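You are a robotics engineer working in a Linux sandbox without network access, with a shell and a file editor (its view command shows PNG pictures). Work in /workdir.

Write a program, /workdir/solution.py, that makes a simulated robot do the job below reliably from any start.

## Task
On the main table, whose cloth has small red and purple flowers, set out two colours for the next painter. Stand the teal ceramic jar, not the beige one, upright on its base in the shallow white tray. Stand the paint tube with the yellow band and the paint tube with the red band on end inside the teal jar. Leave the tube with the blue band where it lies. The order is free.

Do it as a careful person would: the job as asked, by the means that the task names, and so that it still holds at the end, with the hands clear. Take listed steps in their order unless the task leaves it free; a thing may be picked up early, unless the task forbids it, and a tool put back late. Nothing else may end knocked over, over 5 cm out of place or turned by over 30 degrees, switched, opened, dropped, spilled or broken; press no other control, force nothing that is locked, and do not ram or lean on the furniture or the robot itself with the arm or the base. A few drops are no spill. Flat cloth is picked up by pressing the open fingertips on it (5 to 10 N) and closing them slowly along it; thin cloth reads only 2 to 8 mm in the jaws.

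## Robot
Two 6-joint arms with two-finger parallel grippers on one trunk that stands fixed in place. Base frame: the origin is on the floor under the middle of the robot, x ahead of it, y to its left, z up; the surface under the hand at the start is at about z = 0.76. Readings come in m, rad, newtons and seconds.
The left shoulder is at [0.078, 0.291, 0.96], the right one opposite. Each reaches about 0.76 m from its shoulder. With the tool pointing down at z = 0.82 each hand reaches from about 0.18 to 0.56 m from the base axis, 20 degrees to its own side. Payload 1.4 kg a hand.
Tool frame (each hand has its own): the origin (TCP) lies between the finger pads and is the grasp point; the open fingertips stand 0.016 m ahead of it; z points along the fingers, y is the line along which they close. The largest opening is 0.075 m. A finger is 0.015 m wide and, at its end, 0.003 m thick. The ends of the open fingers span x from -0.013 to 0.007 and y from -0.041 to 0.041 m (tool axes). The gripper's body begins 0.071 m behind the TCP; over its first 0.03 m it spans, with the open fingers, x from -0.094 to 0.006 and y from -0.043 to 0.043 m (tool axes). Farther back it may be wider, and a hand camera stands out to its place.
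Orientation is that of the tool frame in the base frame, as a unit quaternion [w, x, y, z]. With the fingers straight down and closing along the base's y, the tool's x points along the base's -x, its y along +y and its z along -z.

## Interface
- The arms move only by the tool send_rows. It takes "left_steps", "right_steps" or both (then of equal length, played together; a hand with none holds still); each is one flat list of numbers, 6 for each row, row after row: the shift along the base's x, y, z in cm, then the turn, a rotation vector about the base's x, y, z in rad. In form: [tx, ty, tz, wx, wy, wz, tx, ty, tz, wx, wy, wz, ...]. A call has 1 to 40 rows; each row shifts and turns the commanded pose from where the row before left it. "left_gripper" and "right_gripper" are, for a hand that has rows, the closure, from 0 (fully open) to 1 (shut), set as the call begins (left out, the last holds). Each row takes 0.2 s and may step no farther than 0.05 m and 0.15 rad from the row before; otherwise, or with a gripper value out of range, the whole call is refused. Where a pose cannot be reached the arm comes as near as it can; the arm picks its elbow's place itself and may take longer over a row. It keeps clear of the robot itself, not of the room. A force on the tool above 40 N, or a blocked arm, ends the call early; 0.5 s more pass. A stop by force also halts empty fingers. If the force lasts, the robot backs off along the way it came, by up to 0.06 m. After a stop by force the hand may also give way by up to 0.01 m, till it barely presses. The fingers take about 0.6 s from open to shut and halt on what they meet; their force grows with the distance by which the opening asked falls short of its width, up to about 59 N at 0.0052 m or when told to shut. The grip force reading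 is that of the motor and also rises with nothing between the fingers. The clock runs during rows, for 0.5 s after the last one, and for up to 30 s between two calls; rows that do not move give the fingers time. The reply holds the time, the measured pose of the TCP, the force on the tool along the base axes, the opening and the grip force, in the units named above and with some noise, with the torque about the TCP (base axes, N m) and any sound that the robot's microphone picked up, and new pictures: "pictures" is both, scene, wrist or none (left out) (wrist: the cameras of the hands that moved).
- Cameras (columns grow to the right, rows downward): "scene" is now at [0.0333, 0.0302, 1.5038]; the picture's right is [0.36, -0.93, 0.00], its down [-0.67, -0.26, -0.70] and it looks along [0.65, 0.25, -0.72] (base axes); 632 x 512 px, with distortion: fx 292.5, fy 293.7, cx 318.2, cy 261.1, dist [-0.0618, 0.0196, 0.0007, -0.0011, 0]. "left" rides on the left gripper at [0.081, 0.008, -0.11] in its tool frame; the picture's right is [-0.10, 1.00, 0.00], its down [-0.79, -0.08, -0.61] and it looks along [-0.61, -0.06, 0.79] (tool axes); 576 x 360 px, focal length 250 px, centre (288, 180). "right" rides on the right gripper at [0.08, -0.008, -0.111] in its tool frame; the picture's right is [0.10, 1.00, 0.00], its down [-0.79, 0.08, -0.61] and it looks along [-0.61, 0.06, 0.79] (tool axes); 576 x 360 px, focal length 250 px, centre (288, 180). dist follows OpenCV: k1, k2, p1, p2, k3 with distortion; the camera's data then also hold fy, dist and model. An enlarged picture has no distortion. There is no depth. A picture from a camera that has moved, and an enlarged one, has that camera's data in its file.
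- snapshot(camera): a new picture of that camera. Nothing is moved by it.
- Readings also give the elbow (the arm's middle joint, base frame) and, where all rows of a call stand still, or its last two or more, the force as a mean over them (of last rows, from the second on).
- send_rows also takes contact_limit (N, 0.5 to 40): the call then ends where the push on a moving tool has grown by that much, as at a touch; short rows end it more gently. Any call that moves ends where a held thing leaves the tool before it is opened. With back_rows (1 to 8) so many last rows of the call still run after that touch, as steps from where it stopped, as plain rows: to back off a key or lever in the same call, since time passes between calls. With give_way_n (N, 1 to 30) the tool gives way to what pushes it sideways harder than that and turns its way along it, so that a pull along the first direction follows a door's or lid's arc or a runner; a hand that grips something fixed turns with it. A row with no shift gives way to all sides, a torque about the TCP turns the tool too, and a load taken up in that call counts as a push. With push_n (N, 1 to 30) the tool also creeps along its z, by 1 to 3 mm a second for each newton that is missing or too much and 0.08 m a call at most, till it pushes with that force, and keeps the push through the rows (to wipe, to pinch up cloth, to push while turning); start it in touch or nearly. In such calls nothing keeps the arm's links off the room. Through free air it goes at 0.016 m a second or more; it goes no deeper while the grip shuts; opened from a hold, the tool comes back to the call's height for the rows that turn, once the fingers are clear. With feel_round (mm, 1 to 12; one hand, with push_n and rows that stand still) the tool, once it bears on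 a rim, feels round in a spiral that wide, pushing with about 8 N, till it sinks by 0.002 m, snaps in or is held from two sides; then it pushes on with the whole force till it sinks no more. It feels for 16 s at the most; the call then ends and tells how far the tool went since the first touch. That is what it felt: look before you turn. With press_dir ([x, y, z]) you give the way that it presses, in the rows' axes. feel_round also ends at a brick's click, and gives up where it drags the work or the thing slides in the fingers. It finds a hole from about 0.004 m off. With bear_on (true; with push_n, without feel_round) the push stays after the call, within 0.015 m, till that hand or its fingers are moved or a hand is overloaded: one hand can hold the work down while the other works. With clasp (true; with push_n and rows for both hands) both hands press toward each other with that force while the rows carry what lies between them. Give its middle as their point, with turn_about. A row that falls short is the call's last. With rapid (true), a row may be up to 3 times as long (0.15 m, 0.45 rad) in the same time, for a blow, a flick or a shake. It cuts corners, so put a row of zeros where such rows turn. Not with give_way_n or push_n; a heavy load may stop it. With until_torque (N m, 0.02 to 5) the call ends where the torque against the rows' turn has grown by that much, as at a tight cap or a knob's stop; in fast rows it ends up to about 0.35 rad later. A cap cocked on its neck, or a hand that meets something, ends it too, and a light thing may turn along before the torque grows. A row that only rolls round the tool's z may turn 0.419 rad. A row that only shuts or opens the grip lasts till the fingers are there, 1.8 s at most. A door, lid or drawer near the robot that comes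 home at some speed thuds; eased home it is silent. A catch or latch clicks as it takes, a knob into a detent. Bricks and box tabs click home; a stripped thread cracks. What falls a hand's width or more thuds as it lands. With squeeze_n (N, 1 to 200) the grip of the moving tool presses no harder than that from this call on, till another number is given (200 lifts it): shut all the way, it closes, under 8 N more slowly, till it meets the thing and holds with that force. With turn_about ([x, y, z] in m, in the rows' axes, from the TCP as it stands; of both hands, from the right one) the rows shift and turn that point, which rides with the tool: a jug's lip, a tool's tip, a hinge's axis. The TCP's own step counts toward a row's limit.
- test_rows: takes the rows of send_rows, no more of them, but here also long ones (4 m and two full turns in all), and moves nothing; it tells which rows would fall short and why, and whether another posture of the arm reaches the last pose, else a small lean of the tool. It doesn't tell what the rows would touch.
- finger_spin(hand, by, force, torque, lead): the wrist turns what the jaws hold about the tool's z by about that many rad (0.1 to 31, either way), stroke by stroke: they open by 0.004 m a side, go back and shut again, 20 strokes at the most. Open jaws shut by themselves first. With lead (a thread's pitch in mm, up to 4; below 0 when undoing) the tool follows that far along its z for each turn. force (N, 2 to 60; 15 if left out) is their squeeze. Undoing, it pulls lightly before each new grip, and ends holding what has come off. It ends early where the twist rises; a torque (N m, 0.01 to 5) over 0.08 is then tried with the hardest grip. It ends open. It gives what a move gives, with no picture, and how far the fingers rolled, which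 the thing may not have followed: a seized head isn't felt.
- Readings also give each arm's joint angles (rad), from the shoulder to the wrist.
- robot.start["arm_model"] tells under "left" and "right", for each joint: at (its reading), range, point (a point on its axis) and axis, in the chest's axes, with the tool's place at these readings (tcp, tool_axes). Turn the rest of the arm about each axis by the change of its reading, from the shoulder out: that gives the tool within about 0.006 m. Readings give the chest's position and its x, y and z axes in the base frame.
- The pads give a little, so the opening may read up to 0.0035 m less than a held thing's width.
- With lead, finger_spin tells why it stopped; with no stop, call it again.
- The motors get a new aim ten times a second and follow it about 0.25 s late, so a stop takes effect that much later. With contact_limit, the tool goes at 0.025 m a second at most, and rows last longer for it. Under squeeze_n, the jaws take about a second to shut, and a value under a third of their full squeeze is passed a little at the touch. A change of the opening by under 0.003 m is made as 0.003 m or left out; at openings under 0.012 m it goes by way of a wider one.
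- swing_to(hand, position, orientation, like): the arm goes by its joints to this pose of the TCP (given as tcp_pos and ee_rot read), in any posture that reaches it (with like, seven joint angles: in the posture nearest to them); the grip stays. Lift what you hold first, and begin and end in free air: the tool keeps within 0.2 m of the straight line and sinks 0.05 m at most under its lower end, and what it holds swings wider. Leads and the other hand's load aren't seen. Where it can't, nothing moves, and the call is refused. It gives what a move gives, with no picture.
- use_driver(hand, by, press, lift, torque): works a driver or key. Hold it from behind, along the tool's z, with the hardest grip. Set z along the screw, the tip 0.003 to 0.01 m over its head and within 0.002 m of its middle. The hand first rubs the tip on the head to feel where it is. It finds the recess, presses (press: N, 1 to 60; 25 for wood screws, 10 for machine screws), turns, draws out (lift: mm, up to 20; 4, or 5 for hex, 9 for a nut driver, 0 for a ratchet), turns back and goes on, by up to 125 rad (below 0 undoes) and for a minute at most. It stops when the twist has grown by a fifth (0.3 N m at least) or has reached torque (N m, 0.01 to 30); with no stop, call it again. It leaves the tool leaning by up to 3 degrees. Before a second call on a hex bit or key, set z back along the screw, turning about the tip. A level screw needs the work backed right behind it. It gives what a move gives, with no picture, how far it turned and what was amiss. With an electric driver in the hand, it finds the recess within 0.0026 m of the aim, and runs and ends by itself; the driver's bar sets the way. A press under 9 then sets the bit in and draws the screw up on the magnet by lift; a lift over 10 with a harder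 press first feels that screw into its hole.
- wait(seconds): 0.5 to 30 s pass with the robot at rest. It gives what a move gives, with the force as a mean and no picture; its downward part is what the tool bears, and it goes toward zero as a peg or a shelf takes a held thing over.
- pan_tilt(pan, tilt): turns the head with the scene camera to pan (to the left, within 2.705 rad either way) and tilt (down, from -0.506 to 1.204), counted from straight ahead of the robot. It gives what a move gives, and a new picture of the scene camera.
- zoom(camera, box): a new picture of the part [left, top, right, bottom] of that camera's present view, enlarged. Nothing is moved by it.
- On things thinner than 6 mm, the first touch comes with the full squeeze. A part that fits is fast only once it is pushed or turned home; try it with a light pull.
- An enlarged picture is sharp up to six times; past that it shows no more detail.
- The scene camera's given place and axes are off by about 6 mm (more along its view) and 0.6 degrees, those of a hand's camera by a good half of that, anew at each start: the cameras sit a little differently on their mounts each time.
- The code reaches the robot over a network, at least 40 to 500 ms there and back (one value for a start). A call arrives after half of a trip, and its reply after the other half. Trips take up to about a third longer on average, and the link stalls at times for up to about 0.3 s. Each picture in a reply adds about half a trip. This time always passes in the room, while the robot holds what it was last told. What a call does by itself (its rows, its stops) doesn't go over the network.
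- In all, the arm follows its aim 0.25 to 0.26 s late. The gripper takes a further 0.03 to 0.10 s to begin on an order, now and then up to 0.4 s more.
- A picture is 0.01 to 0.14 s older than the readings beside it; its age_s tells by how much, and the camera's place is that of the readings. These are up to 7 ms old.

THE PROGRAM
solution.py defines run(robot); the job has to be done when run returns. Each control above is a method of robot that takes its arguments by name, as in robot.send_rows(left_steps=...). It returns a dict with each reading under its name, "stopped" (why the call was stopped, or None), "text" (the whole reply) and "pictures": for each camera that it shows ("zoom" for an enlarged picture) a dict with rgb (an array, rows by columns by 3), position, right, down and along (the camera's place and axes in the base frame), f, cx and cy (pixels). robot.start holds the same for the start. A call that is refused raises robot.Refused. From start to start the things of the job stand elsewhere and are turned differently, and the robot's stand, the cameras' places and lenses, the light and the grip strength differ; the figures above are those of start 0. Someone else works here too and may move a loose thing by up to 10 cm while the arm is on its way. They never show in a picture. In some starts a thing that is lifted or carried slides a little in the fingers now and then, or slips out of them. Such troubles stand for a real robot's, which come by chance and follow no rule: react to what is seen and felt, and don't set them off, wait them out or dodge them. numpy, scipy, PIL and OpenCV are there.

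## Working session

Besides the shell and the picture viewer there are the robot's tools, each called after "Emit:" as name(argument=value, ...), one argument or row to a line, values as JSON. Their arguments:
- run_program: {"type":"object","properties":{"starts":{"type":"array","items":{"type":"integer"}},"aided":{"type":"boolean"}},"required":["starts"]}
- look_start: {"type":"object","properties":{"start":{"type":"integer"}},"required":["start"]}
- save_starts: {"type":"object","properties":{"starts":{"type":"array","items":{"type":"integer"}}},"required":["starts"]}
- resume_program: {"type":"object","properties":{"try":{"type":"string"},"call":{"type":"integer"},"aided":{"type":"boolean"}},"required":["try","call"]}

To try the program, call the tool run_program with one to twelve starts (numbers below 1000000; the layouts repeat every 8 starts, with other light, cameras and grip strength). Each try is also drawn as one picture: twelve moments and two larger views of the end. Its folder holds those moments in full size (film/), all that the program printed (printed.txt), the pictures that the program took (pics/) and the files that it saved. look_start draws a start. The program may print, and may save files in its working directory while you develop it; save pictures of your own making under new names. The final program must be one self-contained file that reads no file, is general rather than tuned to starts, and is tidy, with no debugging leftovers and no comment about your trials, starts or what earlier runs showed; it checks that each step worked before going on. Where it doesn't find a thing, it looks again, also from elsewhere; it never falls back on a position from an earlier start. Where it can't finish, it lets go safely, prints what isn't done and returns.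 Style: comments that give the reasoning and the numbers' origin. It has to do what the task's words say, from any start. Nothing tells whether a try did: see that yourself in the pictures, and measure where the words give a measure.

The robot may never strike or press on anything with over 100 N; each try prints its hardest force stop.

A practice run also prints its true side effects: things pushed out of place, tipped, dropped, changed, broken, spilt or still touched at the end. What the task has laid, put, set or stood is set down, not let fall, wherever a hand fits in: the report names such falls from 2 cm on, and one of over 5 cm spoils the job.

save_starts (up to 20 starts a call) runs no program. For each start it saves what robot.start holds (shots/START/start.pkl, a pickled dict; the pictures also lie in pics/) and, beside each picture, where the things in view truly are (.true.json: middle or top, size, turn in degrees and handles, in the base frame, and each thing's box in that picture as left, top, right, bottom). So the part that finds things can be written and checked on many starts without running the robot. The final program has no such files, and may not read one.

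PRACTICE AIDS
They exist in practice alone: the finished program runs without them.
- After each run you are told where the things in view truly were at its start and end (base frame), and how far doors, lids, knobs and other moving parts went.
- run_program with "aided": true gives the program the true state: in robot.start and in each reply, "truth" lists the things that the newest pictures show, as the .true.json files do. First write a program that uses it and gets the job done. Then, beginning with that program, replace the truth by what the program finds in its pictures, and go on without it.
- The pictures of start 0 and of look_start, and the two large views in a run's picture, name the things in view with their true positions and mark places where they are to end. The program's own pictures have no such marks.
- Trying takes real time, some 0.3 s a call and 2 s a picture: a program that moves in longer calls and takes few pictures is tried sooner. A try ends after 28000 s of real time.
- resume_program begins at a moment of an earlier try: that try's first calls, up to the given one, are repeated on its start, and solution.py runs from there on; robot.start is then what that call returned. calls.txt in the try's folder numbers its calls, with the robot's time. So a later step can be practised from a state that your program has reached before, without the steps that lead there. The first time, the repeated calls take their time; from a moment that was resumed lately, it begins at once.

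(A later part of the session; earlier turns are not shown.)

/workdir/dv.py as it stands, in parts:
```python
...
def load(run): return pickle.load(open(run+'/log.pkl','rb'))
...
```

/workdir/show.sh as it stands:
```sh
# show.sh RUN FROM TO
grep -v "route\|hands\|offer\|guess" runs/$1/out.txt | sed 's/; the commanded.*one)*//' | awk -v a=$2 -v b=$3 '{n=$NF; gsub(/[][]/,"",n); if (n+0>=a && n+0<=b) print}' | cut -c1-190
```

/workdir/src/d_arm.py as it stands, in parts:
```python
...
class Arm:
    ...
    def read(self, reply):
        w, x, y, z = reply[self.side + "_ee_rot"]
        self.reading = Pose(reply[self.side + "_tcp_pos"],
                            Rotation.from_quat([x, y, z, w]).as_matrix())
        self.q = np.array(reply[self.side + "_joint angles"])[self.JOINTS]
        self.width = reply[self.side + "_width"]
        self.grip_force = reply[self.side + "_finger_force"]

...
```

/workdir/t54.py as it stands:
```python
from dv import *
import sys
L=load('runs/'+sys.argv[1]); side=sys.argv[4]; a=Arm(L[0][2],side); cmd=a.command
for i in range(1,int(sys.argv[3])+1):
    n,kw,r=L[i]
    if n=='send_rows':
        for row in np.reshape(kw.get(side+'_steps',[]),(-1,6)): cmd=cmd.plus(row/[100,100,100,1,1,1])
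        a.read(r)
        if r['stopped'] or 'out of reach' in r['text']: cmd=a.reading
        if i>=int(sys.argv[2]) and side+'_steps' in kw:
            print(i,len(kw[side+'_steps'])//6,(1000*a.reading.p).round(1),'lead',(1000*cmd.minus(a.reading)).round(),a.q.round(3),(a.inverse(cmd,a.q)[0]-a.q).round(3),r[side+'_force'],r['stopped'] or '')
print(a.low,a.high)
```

Emit:
run_program(
  starts=[71,72,73,74,75,76,77,78,79,80,81,82],
)

```text
start 71: the program ran to its end; ended at 444 s after 276 calls; force stops 0; side effects: none; picture: runs/091_start71/film.png
truly, at the start (base frame, m): brush jar middle [0.78, 0.16, 0.825], turned 90.0 degrees; white paint tray top [0.58, 0.16, 0.763], turned 90.0 degrees; lemon yellow paint tube middle [0.518, -0.05, 0.771], turned -174.0 degrees; cadmium red paint tube middle [0.518, -0.1, 0.771], turned 178.0 degrees; ultramarine paint tube middle [0.518, -0.15, 0.771], turned 170.0 degrees; paint tray middle [0.58, 0.16, 0.772], turned 90.0 degrees; drawing pencil middle [0.52, -0.34, 0.764], turned 110.0 degrees
truly, at the end (base frame, m): brush jar middle [0.584, 0.159, 0.829], turned 89.0 degrees; white paint tray top [0.58, 0.16, 0.763], turned 90.0 degrees; lemon yellow paint tube middle [0.608, 0.17, 0.82], turned -147.0 degrees; brush jar top [0.584, 0.159, 0.768], turned 89.0 degrees; cadmium red paint tube middle [0.59, 0.151, 0.82], turned 77.0 degrees; drawing pencil middle [0.52, -0.34, 0.764], turned 110.0 degrees; paper sign middle [0.54, -0.64, 0.76], its own corners [[0.658, -0.501, 0.76], [0.448, -0.483, 0.76], [0.422, -0.779, 0.76], [0.632, -0.797, 0.76]], 100% lying open
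Setback: the hand's way would run into the table   [205]
Done: the teal jar stands in the tray, with both tubes in it.   [276]

start 72: the program ran to its end; ended at 478 s after 283 calls; force stops 0; side effects: none; picture: runs/091_start72/film.png
truly, at the start (base frame, m): brush jar middle [0.78, 0.16, 0.825], turned 90.0 degrees; white paint tray top [0.58, 0.16, 0.763], turned 90.0 degrees; lemon yellow paint tube middle [0.518, -0.05, 0.771], turned -174.0 degrees; brush jar top [0.78, 0.16, 0.764], turned 90.0 degrees; cadmium red paint tube middle [0.518, -0.1, 0.771], turned 178.0 degrees; paint tray middle [0.58, 0.16, 0.772], turned 90.0 degrees; ultramarine paint tube middle [0.518, -0.149, 0.771], turned 170.0 degrees; drawing pencil middle [0.52, -0.34, 0.764], turned 110.0 degrees
truly, at the end (base frame, m): brush jar middle [0.562, 0.163, 0.829], turned 95.0 degrees; white paint tray top [0.57, 0.16, 0.763], turned 91.0 degrees; lemon yellow paint tube middle [0.577, 0.178, 0.818], turned 66.0 degrees; brush jar top [0.562, 0.163, 0.768], turned 95.0 degrees; cadmium red paint tube middle [0.569, 0.157, 0.819], turned 74.0 degrees; drawing pencil middle [0.52, -0.34, 0.764], turned 110.0 degrees; paper sign middle [0.54, -0.64, 0.76], its own corners [[0.658, -0.501, 0.76], [0.449, -0.483, 0.76], [0.423, -0.779, 0.76], [0.632, -0.797, 0.76]], 100% lying open
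Setback: a move ended early (stopped in row 4 (left hand): the arm was blocked; the commanded pose is now the measured one)   [60]
Done: the teal jar stands in the tray, with both tubes in it.   [283]

start 73: the program ran to its end; ended at 562 s after 350 calls; force stops 0; side effects: none; picture: runs/091_start73/film.png
truly, at the start (base frame, m): brush jar middle [0.78, 0.21, 0.825], turned 90.0 degrees; white paint tray top [0.58, 0.21, 0.763], turned 90.0 degrees; lemon yellow paint tube middle [0.518, 0.0, 0.771], turned -174.0 degrees; brush jar top [0.78, 0.21, 0.764], turned 90.0 degrees; cadmium red paint tube middle [0.518, -0.05, 0.771], turned 178.0 degrees; ultramarine paint tube middle [0.518, -0.099, 0.771], turned 170.0 degrees; paint tray middle [0.58, 0.21, 0.772], turned 90.0 degrees; drawing pencil middle [0.52, -0.29, 0.764], turned 110.0 degrees
truly, at the end (base frame, m): brush jar middle [0.583, 0.208, 0.829], turned 94.0 degrees; lemon yellow paint tube middle [0.586, 0.218, 0.812], turned 81.0 degrees; cadmium red paint tube middle [0.582, 0.203, 0.817], turned 81.0 degrees; paper sign middle [0.54, -0.59, 0.76], its own corners [[0.658, -0.451, 0.76], [0.449, -0.433, 0.76], [0.423, -0.729, 0.76], [0.632, -0.747, 0.76]], 100% lying open; drawing pencil middle [0.52, -0.29, 0.764], turned 110.0 degrees
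Setback: a move ended early (stopped in row 4 (left hand): the held thing left the tool; the commanded pose is now the measured one)   [61]
Done: the teal jar stands in the tray, with both tubes in it.   [350]

start 74: the program ran to its end; ended at 465 s after 274 calls; force stops 0; side effects: none; picture: runs/091_start74/film.png
truly, at the start (base frame, m): brush jar middle [0.78, 0.16, 0.825], turned 90.0 degrees; white paint tray top [0.58, 0.16, 0.763], turned 90.0 degrees; lemon yellow paint tube middle [0.518, -0.05, 0.771], turned -174.0 degrees; brush jar top [0.78, 0.16, 0.764], turned 90.0 degrees; cadmium red paint tube middle [0.518, -0.1, 0.771], turned 178.0 degrees; ultramarine paint tube middle [0.518, -0.15, 0.771], turned 170.0 degrees; paint tray middle [0.58, 0.16, 0.772], turned 90.0 degrees; drawing pencil middle [0.52, -0.34, 0.764], turned 110.0 degrees
truly, at the end (base frame, m): brush jar middle [0.583, 0.16, 0.829], turned 70.0 degrees; white paint tray top [0.58, 0.16, 0.763], turned 90.0 degrees; lemon yellow paint tube middle [0.592, 0.176, 0.817], turned 75.0 degrees; brush jar top [0.583, 0.16, 0.768], turned 70.0 degrees; cadmium red paint tube middle [0.593, 0.156, 0.819], turned 63.0 degrees; drawing pencil middle [0.52, -0.34, 0.764], turned 110.0 degrees; paper sign middle [0.54, -0.64, 0.76], its own corners [[0.658, -0.501, 0.76], [0.448, -0.483, 0.76], [0.422, -0.779, 0.76], [0.632, -0.797, 0.76]], 100% lying open
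Done: the teal jar stands in the tray, with both tubes in it.   [274]

start 75: the program ran to its end; ended at 445 s after 279 calls; force stops 0; side effects: none; picture: runs/091_start75/film.png
truly, at the start (base frame, m): brush jar middle [0.78, 0.16, 0.825], turned 90.0 degrees; white paint tray top [0.58, 0.16, 0.763], turned 90.0 degrees; lemon yellow paint tube middle [0.518, -0.05, 0.771], turned -174.0 degrees; cadmium red paint tube middle [0.518, -0.1, 0.771], turned 178.0 degrees; ultramarine paint tube middle [0.518, -0.15, 0.771], turned 170.0 degrees; drawing pencil middle [0.52, -0.34, 0.764], turned 110.0 degrees; paint tray middle [0.58, 0.16, 0.772], turned 90.0 degrees
truly, at the end (base frame, m): brush jar middle [0.585, 0.158, 0.829], turned 85.0 degrees; white paint tray top [0.58, 0.16, 0.763], turned 90.0 degrees; lemon yellow paint tube middle [0.595, 0.174, 0.817], turned 77.0 degrees; brush jar top [0.585, 0.158, 0.768], turned 85.0 degrees; cadmium red paint tube middle [0.592, 0.155, 0.819], turned 78.0 degrees; drawing pencil middle [0.52, -0.34, 0.764], turned 110.0 degrees; paper sign middle [0.54, -0.64, 0.76], its own corners [[0.658, -0.501, 0.76], [0.448, -0.483, 0.76], [0.422, -0.779, 0.76], [0.632, -0.797, 0.76]], 100% lying open
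Done: the teal jar stands in the tray, with both tubes in it.   [279]

start 76: the program ran to its end; ended at 451 s after 265 calls; force stops 0; side effects: none; picture: runs/091_start76/film.png
truly, at the start (base frame, m): brush jar middle [0.78, 0.16, 0.825], turned 90.0 degrees; white paint tray top [0.58, 0.16, 0.763], turned 90.0 degrees; lemon yellow paint tube middle [0.518, -0.05, 0.771], turned -174.0 degrees; cadmium red paint tube middle [0.518, -0.1, 0.771], turned 178.0 degrees; ultramarine paint tube middle [0.518, -0.15, 0.771], turned 170.0 degrees; drawing pencil middle [0.52, -0.34, 0.764], turned 110.0 degrees; paint tray middle [0.58, 0.16, 0.772], turned 90.0 degrees
truly, at the end (base frame, m): brush jar middle [0.582, 0.159, 0.829], turned 91.0 degrees; white paint tray top [0.58, 0.16, 0.763], turned 90.0 degrees; lemon yellow paint tube middle [0.596, 0.176, 0.818], turned 56.0 degrees; brush jar top [0.582, 0.159, 0.768], turned 91.0 degrees; cadmium red paint tube middle [0.593, 0.154, 0.82], turned 66.0 degrees; drawing pencil middle [0.52, -0.34, 0.764], turned 110.0 degrees; paper sign middle [0.54, -0.64, 0.76], its own corners [[0.658, -0.501, 0.76], [0.448, -0.483, 0.76], [0.422, -0.779, 0.76], [0.632, -0.797, 0.76]], 100% lying open
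Done: the teal jar stands in the tray, with both tubes in it.   [265]

start 77: the program ran to its end; ended at 493 s after 229 calls; force stops 0; side effects: brush jar tipped; brush jar was dropped, not set down; brush jar was let fall 8 cm into its place; picture: runs/091_start77/film.png
truly, at the start (base frame, m): brush jar middle [0.78, 0.21, 0.825], turned 90.0 degrees; white paint tray top [0.58, 0.21, 0.763], turned 90.0 degrees; lemon yellow paint tube middle [0.518, 0.0, 0.771], turned -174.0 degrees; cadmium red paint tube middle [0.518, -0.05, 0.771], turned 178.0 degrees; ultramarine paint tube middle [0.518, -0.099, 0.771], turned 170.0 degrees; drawing pencil middle [0.52, -0.29, 0.764], turned 110.0 degrees; paint tray middle [0.58, 0.21, 0.772], turned 90.0 degrees; silk flower sprig middle [0.72, 0.0, 0.78], turned 100.0 degrees
truly, at the end (base frame, m): brush jar middle [0.773, 0.274, 0.801], turned 82.0 degrees; white paint tray top [0.569, 0.211, 0.763], turned 93.0 degrees; lemon yellow paint tube middle [0.518, 0.0, 0.771], turned -174.0 degrees; brush jar top [0.713, 0.281, 0.797], turned 82.0 degrees; cadmium red paint tube middle [0.518, -0.05, 0.771], turned 178.0 degrees; paper sign middle [0.54, -0.59, 0.76], its own corners [[0.658, -0.451, 0.76], [0.449, -0.433, 0.76], [0.423, -0.729, 0.76], [0.632, -0.747, 0.76]], 100% lying open; drawing pencil middle [0.52, -0.29, 0.764], turned 110.0 degrees
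Setback: the jar is not where it was   [50]
Setback: a move ended early (stopped in row 13 (left hand): the held thing left the tool; the commanded pose is now the measured one)   [73]
Setback: the teal jar is not to be seen   [94]
Setback: the teal jar is not to be seen   [114]
Setback: the teal jar is not to be seen   [133]
Setback: the teal jar is not to be seen   [152]
Setback: the teal jar is not to be seen   [171]
Setback: the teal jar is not to be seen   [190]
Setback: the teal jar is not to be seen   [209]
Setback: the teal jar is not to be seen   [228]
Not done: the teal jar is not in the tray; the yellow tube is not in the jar; the red tube is not in the jar   [229]

start 78: the program ran to its end; ended at 487 s after 267 calls; force stops 0; side effects: none; picture: runs/091_start78/film.png
truly, at the start (base frame, m): brush jar middle [0.78, 0.16, 0.825], turned 90.0 degrees; white paint tray top [0.58, 0.16, 0.763], turned 90.0 degrees; lemon yellow paint tube middle [0.518, -0.05, 0.771], turned -174.0 degrees; brush jar top [0.78, 0.16, 0.764], turned 90.0 degrees; cadmium red paint tube middle [0.518, -0.1, 0.771], turned 178.0 degrees; ultramarine paint tube middle [0.518, -0.15, 0.771], turned 170.0 degrees; paint tray middle [0.58, 0.16, 0.772], turned 90.0 degrees; drawing pencil middle [0.52, -0.34, 0.764], turned 110.0 degrees
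truly, at the end (base frame, m): brush jar middle [0.583, 0.16, 0.829], turned 84.0 degrees; white paint tray top [0.58, 0.16, 0.763], turned 90.0 degrees; lemon yellow paint tube middle [0.605, 0.167, 0.819], turned 52.0 degrees; brush jar top [0.583, 0.16, 0.768], turned 84.0 degrees; cadmium red paint tube middle [0.588, 0.151, 0.82], turned 74.0 degrees; drawing pencil middle [0.52, -0.34, 0.764], turned 110.0 degrees; paper sign middle [0.54, -0.64, 0.76], its own corners [[0.658, -0.501, 0.76], [0.448, -0.483, 0.76], [0.422, -0.779, 0.76], [0.632, -0.797, 0.76]], 100% lying open
Done: the teal jar stands in the tray, with both tubes in it.   [267]

start 79: the program ran to its end; ended at 549 s after 367 calls; force stops 0; side effects: none; picture: runs/091_start79/film.png
truly, at the start (base frame, m): brush jar middle [0.78, 0.16, 0.825], turned 90.0 degrees; white paint tray top [0.58, 0.16, 0.763], turned 90.0 degrees; lemon yellow paint tube middle [0.518, -0.05, 0.771], turned -174.0 degrees; cadmium red paint tube middle [0.518, -0.1, 0.771], turned 178.0 degrees; ultramarine paint tube middle [0.518, -0.15, 0.771], turned 170.0 degrees; paint tray middle [0.58, 0.16, 0.772], turned 90.0 degrees; drawing pencil middle [0.52, -0.34, 0.764], turned 110.0 degrees
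truly, at the end (base frame, m): brush jar middle [0.585, 0.159, 0.829], turned 68.0 degrees; white paint tray top [0.58, 0.16, 0.763], turned 90.0 degrees; lemon yellow paint tube middle [0.599, 0.174, 0.818], turned 62.0 degrees; brush jar top [0.585, 0.159, 0.768], turned 68.0 degrees; cadmium red paint tube middle [0.594, 0.155, 0.82], turned 73.0 degrees; drawing pencil middle [0.52, -0.34, 0.764], turned 110.0 degrees; paper sign middle [0.54, -0.64, 0.76], its own corners [[0.658, -0.501, 0.76], [0.448, -0.483, 0.76], [0.422, -0.779, 0.76], [0.632, -0.797, 0.76]], 100% lying open
Setback: the fingers got no hold on the yellow tube   [127]
Done: the teal jar stands in the tray, with both tubes in it.   [367]

start 80: the program ran to its end; ended at 513 s after 279 calls; force stops 0; side effects: none; picture: runs/091_start80/film.png
truly, at the start (base frame, m): brush jar middle [0.78, 0.16, 0.825], turned 90.0 degrees; white paint tray top [0.58, 0.16, 0.763], turned 90.0 degrees; lemon yellow paint tube middle [0.518, -0.05, 0.771], turned -174.0 degrees; brush jar top [0.78, 0.16, 0.764], turned 90.0 degrees; cadmium red paint tube middle [0.518, -0.1, 0.771], turned 178.0 degrees; ultramarine paint tube middle [0.518, -0.15, 0.771], turned 170.0 degrees; drawing pencil middle [0.52, -0.34, 0.764], turned 110.0 degrees; paint tray middle [0.58, 0.16, 0.772], turned 90.0 degrees; silk flower sprig middle [0.72, -0.05, 0.78], turned 100.0 degrees
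truly, at the end (base frame, m): brush jar middle [0.587, 0.162, 0.829], turned 89.0 degrees; lemon yellow paint tube middle [0.587, 0.156, 0.817], turned -161.0 degrees; cadmium red paint tube middle [0.591, 0.178, 0.821], turned -107.0 degrees; drawing pencil middle [0.52, -0.34, 0.764], turned 110.0 degrees; paper sign middle [0.54, -0.64, 0.76], its own corners [[0.658, -0.501, 0.76], [0.448, -0.483, 0.76], [0.422, -0.779, 0.76], [0.632, -0.797, 0.76]], 100% lying open
Done: the teal jar stands in the tray, with both tubes in it.   [279]

start 81: the program ran to its end; ended at 588 s after 361 calls; force stops 0; side effects: none; picture: runs/091_start81/film.png
truly, at the start (base frame, m): brush jar middle [0.78, 0.21, 0.825], turned 90.0 degrees; white paint tray top [0.58, 0.21, 0.763], turned 90.0 degrees; lemon yellow paint tube middle [0.518, 0.0, 0.771], turned -174.0 degrees; brush jar top [0.78, 0.21, 0.764], turned 90.0 degrees; cadmium red paint tube middle [0.518, -0.05, 0.771], turned 178.0 degrees; ultramarine paint tube middle [0.518, -0.099, 0.771], turned 170.0 degrees; paint tray middle [0.58, 0.21, 0.772], turned 90.0 degrees; drawing pencil middle [0.52, -0.29, 0.764], turned 110.0 degrees; silk flower sprig middle [0.72, 0.0, 0.78], turned 100.0 degrees
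truly, at the end (base frame, m): brush jar middle [0.581, 0.21, 0.829], turned 97.0 degrees; lemon yellow paint tube middle [0.582, 0.207, 0.816], turned -159.0 degrees; cadmium red paint tube middle [0.58, 0.23, 0.821], turned -90.0 degrees; paper sign middle [0.54, -0.59, 0.76], its own corners [[0.658, -0.451, 0.76], [0.449, -0.433, 0.76], [0.423, -0.729, 0.76], [0.632, -0.747, 0.76]], 100% lying open; drawing pencil middle [0.52, -0.29, 0.764], turned 110.0 degrees
Setback: the jar is not where it was   [73]
Done: the teal jar stands in the tray, with both tubes in it.   [361]

start 82: the program ran to its end; ended at 436 s after 272 calls; force stops 0; side effects: none; picture: runs/091_start82/film.png
truly, at the start (base frame, m): brush jar middle [0.78, 0.16, 0.825], turned 90.0 degrees; white paint tray top [0.58, 0.16, 0.763], turned 90.0 degrees; lemon yellow paint tube middle [0.518, -0.05, 0.771], turned -174.0 degrees; brush jar top [0.78, 0.16, 0.764], turned 90.0 degrees; cadmium red paint tube middle [0.518, -0.1, 0.771], turned 178.0 degrees; paint tray middle [0.58, 0.16, 0.772], turned 90.0 degrees; ultramarine paint tube middle [0.518, -0.149, 0.771], turned 170.0 degrees; drawing pencil middle [0.52, -0.34, 0.764], turned 110.0 degrees
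truly, at the end (base frame, m): brush jar middle [0.585, 0.158, 0.829], turned 65.0 degrees; white paint tray top [0.58, 0.16, 0.763], turned 90.0 degrees; lemon yellow paint tube middle [0.596, 0.174, 0.818], turned 74.0 degrees; brush jar top [0.585, 0.158, 0.768], turned 65.0 degrees; cadmium red paint tube middle [0.592, 0.155, 0.819], turned 76.0 degrees; drawing pencil middle [0.52, -0.34, 0.764], turned 110.0 degrees; paper sign middle [0.54, -0.64, 0.76], its own corners [[0.658, -0.501, 0.76], [0.449, -0.483, 0.76], [0.423, -0.779, 0.76], [0.632, -0.797, 0.76]], 100% lying open
Done: the teal jar stands in the tray, with both tubes in it.   [272]
```

```bash
cd /workdir; bash show.sh 091_start77 40 80 | cut -c1-170; python3 t54.py 091_start77 60 74 left | cut -c1-220; echo; bash show.sh 091_start72 45 80 | cut -c1-170; python3 t54.py 091_start72 52 74 left | cut -c1-220; cat t48.py
```

```text
  survey tea [745. 219. 826.] 25 0.77; whi [577. 205. 772.] 90 1.00; yel [512.  -3. 769.] -174 0.95; red [512. -52. 769.] 178 0.97; blu [ 512. -100.  769.] 170 0.95;   [4
  tilt 61 0.017 0.8 0.0214 0.0   [48]
  jar seen 0.18 [ 50.6 -10.1  -0.1] True 1.443   [50]
Setback: the jar is not where it was   [50]
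  recover left None 0.045 0.1 [0.6523 0.2654 0.929 ]   [51]
  recover right None 0.075 0.0 [ 0.2519 -0.4709  0.9992]   [51]
  survey tea [736. 288. 826.] 12 0.79; whi [578. 205. 772.] 90 0.94; yel [512.  -3. 769.] -174 0.96; red [512. -52. 769.] 178 0.98; blu [ 512. -100.  769.] 170 0.95;   [5
  tilt 56 0.017 0.8 0.0254 0.0   [58]
  jar seen 0.76 [-3.9 -0.2  2.4] True 1.536   [60]
  tilt 56 0.017 0.8 0.0254 0.0   [60]
  jar seen 0.76 [-1.8 -0.4  2.4] True 1.279   [62]
  tilt 56 0.017 0.8 0.0254 0.0   [62]
  jar seen 0.81 [ 1.  -0.7 -2.9] False 0.724   [64]
  tilt 56 0.017 0.8 0.0254 0.0   [64]
  jar seen 0.92 [ 1.  -1.2  0.2] False 0.812   [66]
  miss [ 0.2  1.7 -0.5]   [66]
  width 0.009 51.0   [67]
  held 0.84 0.0068   [71]
  head 0.72 [0.754  0.2907 0.8184] [-0.166  -0.0493  0.9849]   [72]
  stopped stopped in row 13 (left hand): the held thing left the tool   [73]
Setback: a move ended early (stopped in row 13 (left hand): the held thing left the tool   [73]
  recover left teal jar 0.0 35.9 [0.6516 0.2669 0.9783]   [74]
  recover right None 0.075 0.1 [ 0.2516 -0.471   0.9995]   [75]
  survey whi [566. 207. 772.] 93 0.89; yel [512.  -3. 769.] -174 0.97; red [512. -52. 769.] 178 0.98; blu [ 512. -100.  769.] 170 0.95;   [80]
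61 7 [686.7 330.2 928.3] lead [ 0. -2. -4. -4.  6. -3.] [-0.042  0.761  1.279  0.096  1.567 -0.108] [ 0.005  0.009 -0.002 -0.002  0.     0.003] [-6.4, 0.4, -0.4] 
63 12 [743.4 332.1 919.1] lead [-0. -2. -6. -1. 15. -4.] [-0.042  1.08   0.724  0.333  1.566 -0.106] [ 0.003  0.018 -0.016  0.014 -0.003  0.   ] [-8.5, 0.3, -1.1] 
65 11 [743.3 332.7 879.5] lead [-0. -1. -7. -0.  9. -6.] [-0.042  1.114  0.812  0.229  1.566 -0.106] [ 0.001  0.011 -0.001 -0.004 -0.004 -0.003] [-6.5, -1.1, 0.5] 
67 3 [743.7 331.3 880.7] lead [-1.  0. -8. 10.  8.  1.] [-0.044  1.114  0.808  0.232  1.555 -0.101] [ 0.003  0.011  0.002 -0.007  0.007 -0.008] [-0.5, 0.3, 3.4] 
68 5 [746.9 331.9 886.1] lead [ 14.   0.  31.  10. -95.   1.] [-0.044  1.112  0.805  0.215  1.555 -0.105] [ 0.003 -0.02  -0.016 -0.061  0.007 -0.005] [-3.1, 0.4, -3.7] 
69 8 [745.8 333.6 898.7] lead [  16.   -1.   68.    0. -162.    1.] [-0.042  1.089  0.799  0.237  1.571 -0.117] [ 0.004 -0.068 -0.011 -0.082  0.002  0.007] [5.5, 0.3, -7.4] 
70 7 [749.2 333.3 936.5] lead [  14.   -3.   67.  -12. -161.    0.] [-0.04   1.03   0.815  0.216  1.573 -0.117] [ 0.003 -0.059 -0.025 -0.08  -0.005  0.018] [3.9, 0.7, -5.3] 
73 21 [653.5 271.9 981.3] lead [0. 0. 0. 0. 0. 0.] [ 0.044  0.524  1.543 -0.051  1.532 -0.099] [ 0.001  0.     0.002 -0.002  0.003  0.001] [-1.2, 0.0, -0.3] stopped in row 13 (left hand): the held thing left the tool; th
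[-2.5831 -1.5359  0.4    -1.5359  0.0349 -2.0595] [3.0194 2.0595 3.0543 1.5359 3.1067 2.0595]

  survey tea [727. 166. 826.] 2 0.73; whi [579. 160. 772.] 91 0.97; yel [515. -50. 769.] -174 0.96; red [516. -99. 769.] 179 0.99; blu [ 516. -148.  769.] 171 0.98;   [46
  tilt 55 0.017 0.8 0.0267 0.0   [46]
  jar seen 0.92 [-0.1 -0.1  1.1] True 1.576   [48]
  tilt 53 0.017 0.8 0.0282 0.0   [48]
  jar seen 0.95 [ 1.2 -0.1  0.6] True 1.272   [50]
  tilt 53 0.017 0.8 0.0282 0.0   [50]
  jar seen 0.92 [ 1.5 -1.1  0.6] True 0.688   [52]
  tilt 55 0.017 0.8 0.0267 0.0   [52]
  jar seen 1.0 [ 1.6 -1.   1.6] True 0.855   [56]
  miss [-1.5  1.1  6. ]   [56]
  width 0.0102 59.2   [57]
  stopped stopped in row 4 (left hand): the arm was blocked   [60]
Setback: a move ended early (stopped in row 4 (left hand): the arm was blocked   [60]
  recover left teal jar 0.0102 59.3 [0.7314 0.2067 0.8995]   [61]
  recover right None 0.0751 0.1 [ 0.2514 -0.4715  0.999 ]   [61]
  held 0.94 0.0102   [62]
  head 0.68 [0.7137 0.1752 0.7873] [-0.0211 -0.0536  0.9983]   [63]
  held 0.95 0.0102   [67]
  head 0.7 [0.5802 0.1591 0.7984] [0.0195 0.0143 0.9997]   [68]
  tray 0.82 [0.5695 0.1593 0.76  ]   [68]
  down [-10.   3.  -2.   3.  27.  -2.]   [71]
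  anchored [-14.   2. -26. -56.  79.  -2.]   [74]
  survey tea [563. 162. 828.] 18 0.64; whi [568. 159. 772.] 91 0.78; yel [515. -50. 769.] -174 0.99; red [515. -99. 769.] 179 0.99; blu [ 516. -148.  769.] 171 0.98;   [7
  style right [12.  0.] (False, 0.044)   [78]
53 11 [736.  197.3 885. ] lead [  0.  -0.   2.  -1. -11.  -5.] [ 0.168  1.091  0.846  0.197  1.621 -0.058] [-0.001 -0.01   0.017 -0.018 -0.003 -0.004] [-1.6, 1.2, 0.2] 
54 4 [738.4 198.1 885.1] lead [ -1.  -1.   8.  -1. -13.  -5.] [ 0.166  1.093  0.853  0.175  1.621 -0.061] [ 0.001 -0.021  0.015 -0.007 -0.003 -0.002] [9.6, -1.8, 0.8] 
55 2 [737.7 196.4 886.9] lead [ -0.  -0.  12.  -3. -21.  -4.] [ 0.168  1.087  0.855  0.18   1.621 -0.061] [ 0.    -0.027  0.016 -0.01  -0.002 -0.002] [3.6, 0.6, -1.6] 
57 3 [736.8 194.6 890.2] lead [  1.   1.   9.   3. -20.  -1.] [ 0.169  1.079  0.857  0.183  1.618 -0.056] [-0.001 -0.018  0.013 -0.012  0.001 -0.007] [9.1, -0.8, 0.3] 
58 5 [739.8 195.  896.3] lead [  13.   -1.   49.  -26. -121.    1.] [ 0.171  1.073  0.86   0.164  1.627 -0.068] [-0.003 -0.046 -0.012 -0.066 -0.006  0.004] [16.4, -2.9, -3.6] 
59 8 [739.3 197.  929.2] lead [  12.   -3.   66.  -39. -153.   -2.] [ 0.171  1.014  0.874  0.169  1.635 -0.072] [-0.001 -0.065 -0.016 -0.075 -0.008  0.011] [5.8, -0.7, -5.0] 
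60 4 [727.8 200.  916.2] lead [0. 0. 0. 0. 0. 0.] [ 0.171  1.007  0.888  0.229  1.639 -0.079] [ 0.     0.002 -0.004  0.004  0.001  0.   ] [0.4, -0.2, -1.7] stopped in row 4 (left hand): the arm was blocked; the commanded
64 4 [726.9 200.3 929.7] lead [  0.  -0.   7.  -3. -12.   1.] [ 0.171  1.005  0.831  0.3    1.639 -0.079] [ 0.001 -0.007 -0.009  0.004  0.001  0.001] [-8.3, 2.2, -4.9] 
65 15 [594.8 193.  920.3] lead [  1.  -5.  16. -22. -40. -13.] [ 0.206  0.475  1.759 -0.068  1.583 -0.052] [ 0.003 -0.029  0.007 -0.022 -0.017  0.006] [7.1, -0.4, -4.4] 
66 2 [595.7 190.2 927.8] lead [  0.  -5.  15. -21. -36. -19.] [ 0.206  0.461  1.768 -0.091  1.573 -0.045] [ 0.004 -0.03   0.007 -0.016 -0.019  0.001] [6.8, -1.4, -4.3] 
69 7 [581.8 186.7 905.4] lead [  2.  -3.  15. -10. -39. -13.] [ 0.222  0.452  1.894 -0.225  1.581 -0.051] [ 0.003 -0.027  0.006 -0.019 -0.009 -0.004] [4.0, -0.4, -4.8] 
70 5 [583.8 188.1 905.4] lead [  2.  -4.   4.  -2. -17.  -9.] [ 0.22   0.454  1.916 -0.274  1.585 -0.058] [ 0.006 -0.002 -0.004 -0.009 -0.002 -0.004] [0.9, 0.7, -2.4] 
71 5 [573.5 190.6 892. ] lead [ -8.  -2. -17.  11.  52. -12.] [ 0.22   0.456  1.932 -0.241  1.585 -0.059] [ 0.006  0.022 -0.     0.032 -0.003 -0.002] [-2.4, 0.1, 0.3] 
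72 3 [576.1 189.2 895.2] lead [-10.  -0. -20.  14.  68.  -8.] [ 0.222  0.454  1.932 -0.257  1.587 -0.059] [ 0.004  0.024 -0.     0.048 -0.005 -0.002] [1.4, 0.2, 0.2] 
73 10 [579.1 187.9 956.9] lead [-12.   1. -16.  19.  75. -11.] [ 0.222  0.361  1.798 -0.033  1.583 -0.052] [ 0.002  0.006  0.     0.07  -0.004 -0.007] [0.8, 0.2, -3.2] 
74 23 [ 265.4  474.1 1034.5] lead [-14.   2. -26. -56.  79.  -2.] [-0.67  -0.211  1.808  1.122  1.611 -0.051] [-0.038  0.035  0.059  0.002 -0.009 -0.04 ] [-2.7, -1.2, -2.5] 
[-2.5831 -1.5359  0.4    -1.5359  0.0349 -2.0595] [3.0194 2.0595 3.0543 1.5359 3.1067 2.0595]
from dv import *
import sys
L=load('runs/'+sys.argv[1]); a,b=int(sys.argv[2]),int(sys.argv[3]); side=sys.argv[4]; ims=[]
for i in range(a,b+1):
    n,kw,r=L[i]
    if side+'_tcp_pos' in r and n in('send_rows','wait'): print(i,n,len(kw.get(side+'_steps',[]))//6,np.array(r[side+'_tcp_pos']),r[side+'_force'],r[side+'_width'],r[side+'_finger_force'],r['stopped'])
    if n in('snapshot','zoom'): ims.append(pic(L,i).rgb); print(i,n,kw)
if ims: save('m.png',ims[:9],3,0.9)
```

View /workdir/runs/091_start77/film.png

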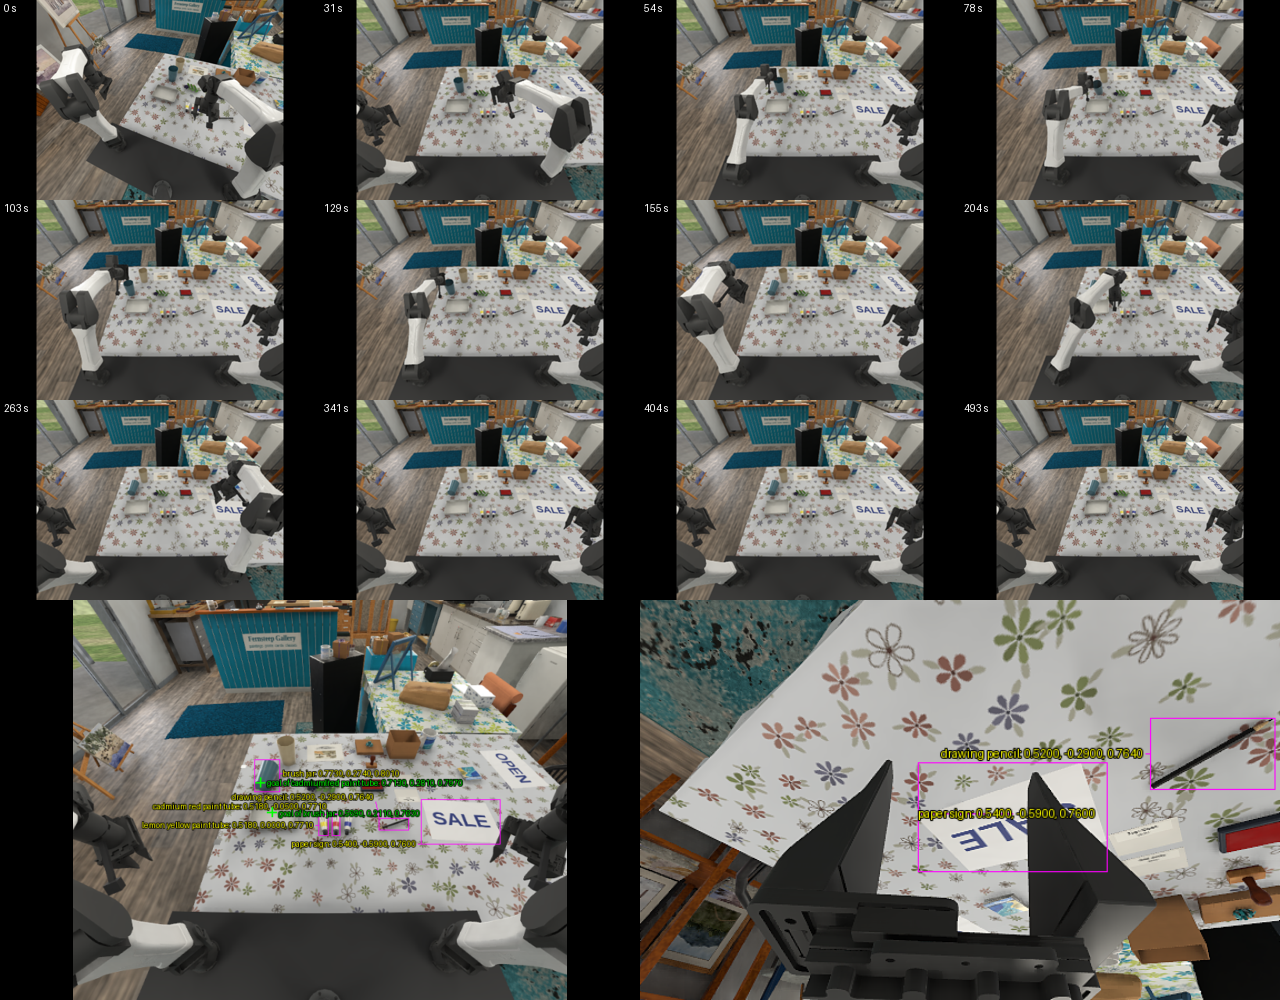

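```bash
cd /workdir && cat > t70.py <<'EOF'
from dv import *
import glob,re,sys
for run in sorted(sum([glob.glob('runs/'+p+'*') for p in sys.argv[1:]],[])):
    try: txt=open(run+'/out.txt').read().split('\n'); L=load(run)
    except Exception: continue
    for k,l in enumerate(txt):
        if l.startswith('  width'):
            c=int(l.split('[')[-1][:-1]); tl=[x for x in txt[:k] if x.startswith('  tilt')][-1].split(); ms=[x for x in txt[:k] if x.startswith('  miss')]
            mz=re.findall(r'-?\d+\.\d*',ms[-1])[:3] if ms else ''
            seq=[];end=''
            for i in range(c,len(L)):
                n,kw,r=L[i]
                if n!='send_rows' or 'left_steps' not in kw: continue
                if i>c and 'left_gripper' in kw: break
                seq.append((r['left_width']*1000,r['left_tcp_pos']))
                if r['stopped']:
                    end+=' STOP '+r['stopped'][11:18]+('SLIP' if 'held' in r['stopped'] else 'blocked')+f"/{len(kw['left_steps'])//6}"
                    if 'held' in r['stopped']: break
            hd=[x for x in txt[k:k+6] if x.startswith('  head')]
            if hd:
                v=[float(x) for x in re.findall(r'-?\d+\.\d*',hd[0])][-6:]; hd=f'h{(v[2]-0.76)*1000:.0f} tilt{np.degrees(np.arccos(min(v[5],1))):.0f}'
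            lift=max(s[1][2] for s in seq)-seq[0][1][2]
            if lift>0.025 or 'SLIP' in end: print(run[5:],f't{tl[1]} d{float(tl[4])*1000:.0f} mz{mz[2]} F{L[c][2]["left_finger_force"]:.0f}',' '.join(f'{s[0]:.1f}' for s in seq[:8]),hd or '',end)
EOF
python3 t70.py 077 078 079 084 085 088 089 090 091
```

```text
077_start17 t68 d14 mz-2.8 F53 6.7 6.7 5.9 5.9 5.9 5.9 5.9 5.9 h55 tilt6 
077_start18 t63 d19 mz-4.7 F55 6.0 6.0 5.7 5.7 5.7 5.7 5.7 5.7 h62 tilt2 
077_start19 t68 d14 mz-3.5 F59 5.4 5.4 5.4 5.2 4.8 4.8 4.8 4.8 h61 tilt3 
077_start20 t68 d14 mz0.1 F52 4.5 4.2 0.0   STOP row 8 (SLIP/10
077_start20 t66 d16 mz0.7 F52 7.4 7.0 6.9 6.9 6.9 6.9 6.9 6.9 h57 tilt4 
077_start21 t66 d16 mz-0.9 F51 6.8 6.4 6.1 6.1 6.0 6.0 6.0 6.0 h58 tilt6 
077_start22 t68 d14 mz-2.1 F58 5.7 5.7 5.7 5.7 5.7 5.7 5.7 5.7 h58 tilt2 
078_start23 t68 d14 mz4. F50 7.9 7.6 7.0 7.0 6.8 6.8 6.8 6.8 h63 tilt8 
078_start24 t50 d30 mz0.6 F59 7.5 7.2 7.2 7.2 7.2 7.2 7.2 7.2 h71 tilt5 
078_start25 t68 d14 mz1.6 F53 7.5 7.0 5.4 5.4 5.4 5.4 5.4 5.4 h55 tilt8 
078_start26 t65 d17 mz-2.1 F56 7.3 7.3 6.9 6.9 6.9 6.9 6.9 6.9 h60 tilt5 
078_start27 t69 d13 mz0. F59 3.9 3.6 3.6 3.6 3.6 3.6 2.7 2.7 h59 tilt3 
078_start28 t66 d16 mz-1.7 F51 6.0 6.0 6.0 6.0 6.0 6.0 6.0 6.0 h59 tilt2 
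078_start29 t66 d16 mz-2.3 F51 6.0 6.0 6.0 6.0 6.0 6.0 6.0 6.0 h57 tilt2 
078_start30 t63 d19 mz0.1 F58 8.1 6.5 6.5 6.5 6.2 6.2 6.2 6.2 h64 tilt4 
079_start31 t66 d16 mz3. F50 8.3 7.6 7.6 7.6 7.6 7.6 7.6 7.6 h65 tilt6 
079_start32 t66 d16 mz5.3 F59 8.7 8.1 7.0 7.0 7.0 6.9 6.9 6.9 h53 tilt6 
079_start33 t63 d19 mz-1.8 F54 7.7 7.5 7.5 7.5 7.5 7.5 7.5 7.5 h62 tilt4 
079_start34 t62 d20 mz-3. F55 7.5 7.2 6.0 6.0 6.0 6.0 6.0 6.0 h68 tilt5 
079_start35 t66 d16 mz-0.4 F59 6.8 6.7 6.1 6.1 6.1 6.1 6.1 6.1 h61 tilt4 
079_start36 t66 d16 mz4.4 F53 8.6 8.2 6.0 6.0 6.0 6.0 6.0 6.0 h62 tilt7 
079_start37 t66 d16 mz-0.4 F51 7.7 7.7 5.9 5.9 5.9 5.9 5.9 5.9 h58 tilt7 
079_start38 t68 d14 mz-0.6 F59 6.3 5.9 5.9 5.9 5.9 5.9 5.9 5.2 h60 tilt3 
084_start39 t55 d27 mz-3.3 F50 7.2 7.2 6.9 6.9 6.9 6.9 6.9 6.9 h68 tilt2 
084_start40 t66 d16 mz1.1 F59 10.3 9.7 6.7 6.7 6.7 6.7 6.7 6.7   STOP row 4 (blocked/4 STOP row 5 (blocked/5
084_start41 t62 d20 mz-1.5 F53 7.3 7.0 6.7 6.7 6.7 6.7 6.7 6.7 h60 tilt5 
084_start42 t64 d18 mz5.3 F56 10.0 9.7 8.8 8.5 8.5 8.5 8.5 8.5 h65 tilt5 
084_start43 t68 d14 mz-1.8 F58 5.7 5.7 5.6 5.6 5.6 5.6 5.6 5.7 h61 tilt2 
084_start44 t68 d14 mz-2.1 F52 5.0 5.0 5.0 4.9 4.9 4.9 4.9 4.9 h56 tilt3 
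084_start45 t66 d16 mz-2.8 F51 6.0 5.7 5.7 5.7 5.7 5.7 5.7 5.7 h72 tilt3 
084_start45 t40 d30 mz-1. F51 6.0 6.0 6.0 6.0 6.0 6.0 6.0 6.0 h83 tilt5 
084_start45 t40 d30 mz-4.4 F51 5.7 5.7 5.7 5.7 5.7 5.7 5.7 5.7 h75 tilt5 
084_start45 t40 d30 mz-3.4 F51 5.7 5.7 5.7 5.7 5.7 5.7 5.7 5.7 h80 tilt4 
084_start46 t52 d30 mz1. F58 9.5 7.8 6.7 6.7 6.7 6.7 6.7 6.7 h61 tilt5 
084_start47 t66 d16 mz-1.3 F50 6.4 6.2 6.2 0.0   STOP row 5 (SLIP/5
084_start47 t63 d19 mz-2.1 F50 7.6 7.0 6.4 6.4 0.0 h62 tilt4  STOP row 11 SLIP/18
084_start48 t66 d16 mz5.7 F59 9.3 9.1 9.0 9.0 8.9 8.9 8.9 8.9 h58 tilt4 
085_start20 t53 d28 mz0.9 F52 9.0 8.8 8.6 8.6 8.6 8.6 8.6 8.6 h65 tilt3 
085_start40 t52 d30 mz2.3 F59 7.8 7.6 7.6 7.6 7.6 7.6 7.6 7.6 h64 tilt2 
085_start45 t52 d30 mz-2.5 F52 8.3 7.0 6.5 6.5 6.5 6.5 6.5 6.5 h64 tilt5 
088_start45 t56 d25 mz2.2 F51 10.4 8.8 8.3 8.3 8.3 8.3 8.3 8.3 h56 tilt10 
088_start47 t56 d25 mz-1.8 F50 8.4 5.0 4.8 4.8 4.8 4.8 4.8 4.8 h48 tilt4 
088_start49 t56 d25 mz-1.8 F52 8.8 8.8 8.4 8.4 8.4 8.4 8.4 8.4 h49 tilt7 
088_start51 t55 d27 mz0.1 F59 10.6 10.2 9.9 7.0 5.8 5.8 5.8 5.8 h55 tilt17 
088_start52 t55 d27 mz2. F52 9.9 9.9 9.9 9.9 0.0 h51 tilt6  STOP row 3 (SLIP/18
088_start52 t53 d28 mz-2.9 F52 8.3 8.0 8.0 8.0 7.0 7.0 7.0 7.0 h53 tilt9 
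088_start53 t55 d27 mz-1.3 F51 8.5 8.3 8.1 8.1 8.1 8.1 8.1 8.1 h44 tilt8 
088_start54 t55 d27 mz-1.4 F58 8.6 8.3 7.5 7.5 7.3 7.3 7.3 7.3 h53 tilt8 
088_start55 t56 d25 mz-1.4 F50 9.1 8.4 8.0 8.0 7.8 7.8 7.8 7.8 h54 tilt8 
088_start56 t56 d25 mz-1.9 F59 9.1 9.1 9.1 9.1 8.9 8.9 8.9 8.9   STOP row 5 (blocked/5
088_start57 t56 d25 mz-2. F53 9.1 8.8 8.8 8.6 8.6 8.6 8.6 8.6 h53 tilt6 
088_start58 t56 d25 mz0.3 F55 8.6 8.3 8.3 8.1 8.1 8.1 8.1 8.1 h57 tilt8 
089_start50 t62 d20 mz1.7 F55 8.6 8.2 8.1 8.1 8.1 8.1 8.1 8.1 h54 tilt8 
090_start59 t58 d24 mz-1. F59 8.7 8.3 8.3 8.3 8.3 8.3 8.3 8.3 h49 tilt7 
090_start60 t53 d28 mz-1.9 F52 8.5 8.3 8.1 8.1 7.5 7.5 7.5 7.5 h54 tilt8 
090_start61 t50 d30 mz-3.8 F50 7.7 7.4 7.4 7.4 7.4 7.4 7.4 7.4 h53 tilt8 
090_start62 t55 d27 mz-1.3 F58 9.2 9.2 9.0 9.0 9.0 9.0 9.0 9.0 h53 tilt6 
090_start63 t56 d25 mz0.8 F50 10.9 10.5 10.5 10.5 10.1 10.1 10.1 10.1 h52 tilt7 
090_start64 t56 d25 mz-2.5 F59 8.2 8.2 8.2 8.2 8.2 8.2 8.2 8.2 h53 tilt7 
090_start65 t55 d27 mz-3.7 F53 8.5 8.3 8.0 8.0 8.0 8.0 8.0 8.0 h49 tilt6 
090_start66 t56 d25 mz-1.3 F55 8.0 8.0 7.7 7.7 7.7 7.7 7.7 7.7 h54 tilt7 
090_start67 t59 d23 mz-3.2 F59 8.3 8.0 7.8 7.8 7.8 7.8 7.8 7.8 h51 tilt7 
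090_start68 t52 d30 mz-1.3 F52 8.6 8.6 8.5 8.5 8.5 8.5 8.5 8.5 h56 tilt8 
090_start69 t53 d28 mz-2.6 F51 8.6 8.6 8.6 0.0   STOP row 5 (SLIP/5
090_start69 t52 d30 mz-0.8 F51 9.4 9.1 9.1 9.1 5.7 5.7 5.7 5.7 h46 tilt6 
090_start70 t53 d28 mz-1.4 F58 9.0 8.6 7.2 6.8 6.8 6.8 6.8 6.8 h52 tilt11 
091_start71 t55 d27 mz0.3 F50 9.4 7.4 7.0 7.0 7.0 7.0 7.0 7.0 h51 tilt9 
091_start72 t55 d27 mz6. F59 10.2 10.2 10.2 10.2 10.2 10.2 10.2 10.2   STOP row 4 (blocked/4
091_start73 t56 d25 mz-3.5 F53 8.1 7.8 7.4 0.0   STOP row 4 (SLIP/9
091_start73 t53 d28 mz1.1 F53 9.2 8.9 7.0 7.0 7.0 7.0 7.0 7.0 h55 tilt10 
091_start74 t58 d24 mz2.5 F55 8.8 8.6 8.6 8.6 8.6 8.6 8.6 8.6 h50 tilt8 
091_start75 t56 d25 mz-3. F59 7.7 7.5 7.3 7.3 6.5 6.5 6.5 6.5 h45 tilt6 
091_start76 t52 d30 mz-3.1 F52 7.9 7.6 7.6 7.6 7.6 7.6 7.6 7.6 h51 tilt7 
091_start77 t56 d25 mz-0.5 F51 9.0 7.1 6.8 6.8 0.0 h58 tilt10  STOP row 13 SLIP/21
091_start78 t56 d25 mz3.2 F58 10.1 9.8 9.5 9.5 9.0 9.0 8.7 8.7 h60 tilt8 
091_start79 t55 d27 mz-0.8 F50 8.6 8.3 8.3 8.3 8.3 8.3 8.3 8.3 h50 tilt7 
091_start80 t52 d30 mz1.7 F59 9.6 8.9 7.2 7.2 7.2 7.2 7.2 7.2 h52 tilt10 
091_start81 t55 d27 mz-0.4 F54 8.6 7.8 7.7 7.7 7.7 7.7 7.7 7.7 h49 tilt9 
091_start82 t58 d24 mz1.8 F55 8.7 8.7 8.4 8.4 8.4 8.4 8.4 8.4 h59 tilt8 
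```

```bash
cd /workdir && ls && wc -l src/*.py && cat mk.sh
```

```text
clean.py
common.py
dv.py
e1.py
exp1.py
final_candidate1.py
jarfits.pkl
kin.py
lint.py
loc.pkl
m.png
m0.png
m47.png
mk.sh
mont.py
peeks.pkl
pics
probes.py
rig.py
runs
shots
show.py
show.sh
solution.py
src
src_bak1
src_bak2
src_bak3
src_bak4
src_bak5
src_bak6
start0
t1.py
t10.py
t11.py
t12.py
t13.py
t14.py
t2.py
t20.py
t21.py
t22.py
t3.py
t30.py
t31.py
t32.py
t33.py
t34.py
t35.py
t4.py
t40.py
t41.py
t42.py
t43.py
t44.py
t45.py
t46.py
t47.py
t48.py
t49.py
t5.py
t50.py
t51.py
t52.py
t53.py
t54.py
t6.py
t60.py
t61.py
t62.py
t63.py
t64.py
t65.py
t66.py
t67.py
t68.py
t7.py
t70.py
t8.py
t9.py
tmp
v.png
vis.py
x_drag.py
x_droop.py
x_flank.py
x_rel.py
x_short.py
x_stop.py
  100 src/a_base.py
  175 src/b_view.py
  312 src/c_things.py
  444 src/d_arm.py
  716 src/e_job.py
   45 src/z_dev.py
 1792 total
cd /workdir; cat src/[a-e]_*.py > clean.py
if [ "$1" = final ]; then grep -v '^ *print("  ' clean.py | sed -e :a -e '/^\n*$/{$d;N;ba' -e '}' > solution.py
else cat clean.py src/z_dev.py > solution.py
  if [ "$1" = resume ]; then echo "RESUME = ('$2', $3, ${4:-0})" >> solution.py; else echo "RESUME = None" >> solution.py; fi
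  if [ -n "$EXTRA" ]; then cat $EXTRA >> solution.py; fi
fi; python3 -c "import solution"
```

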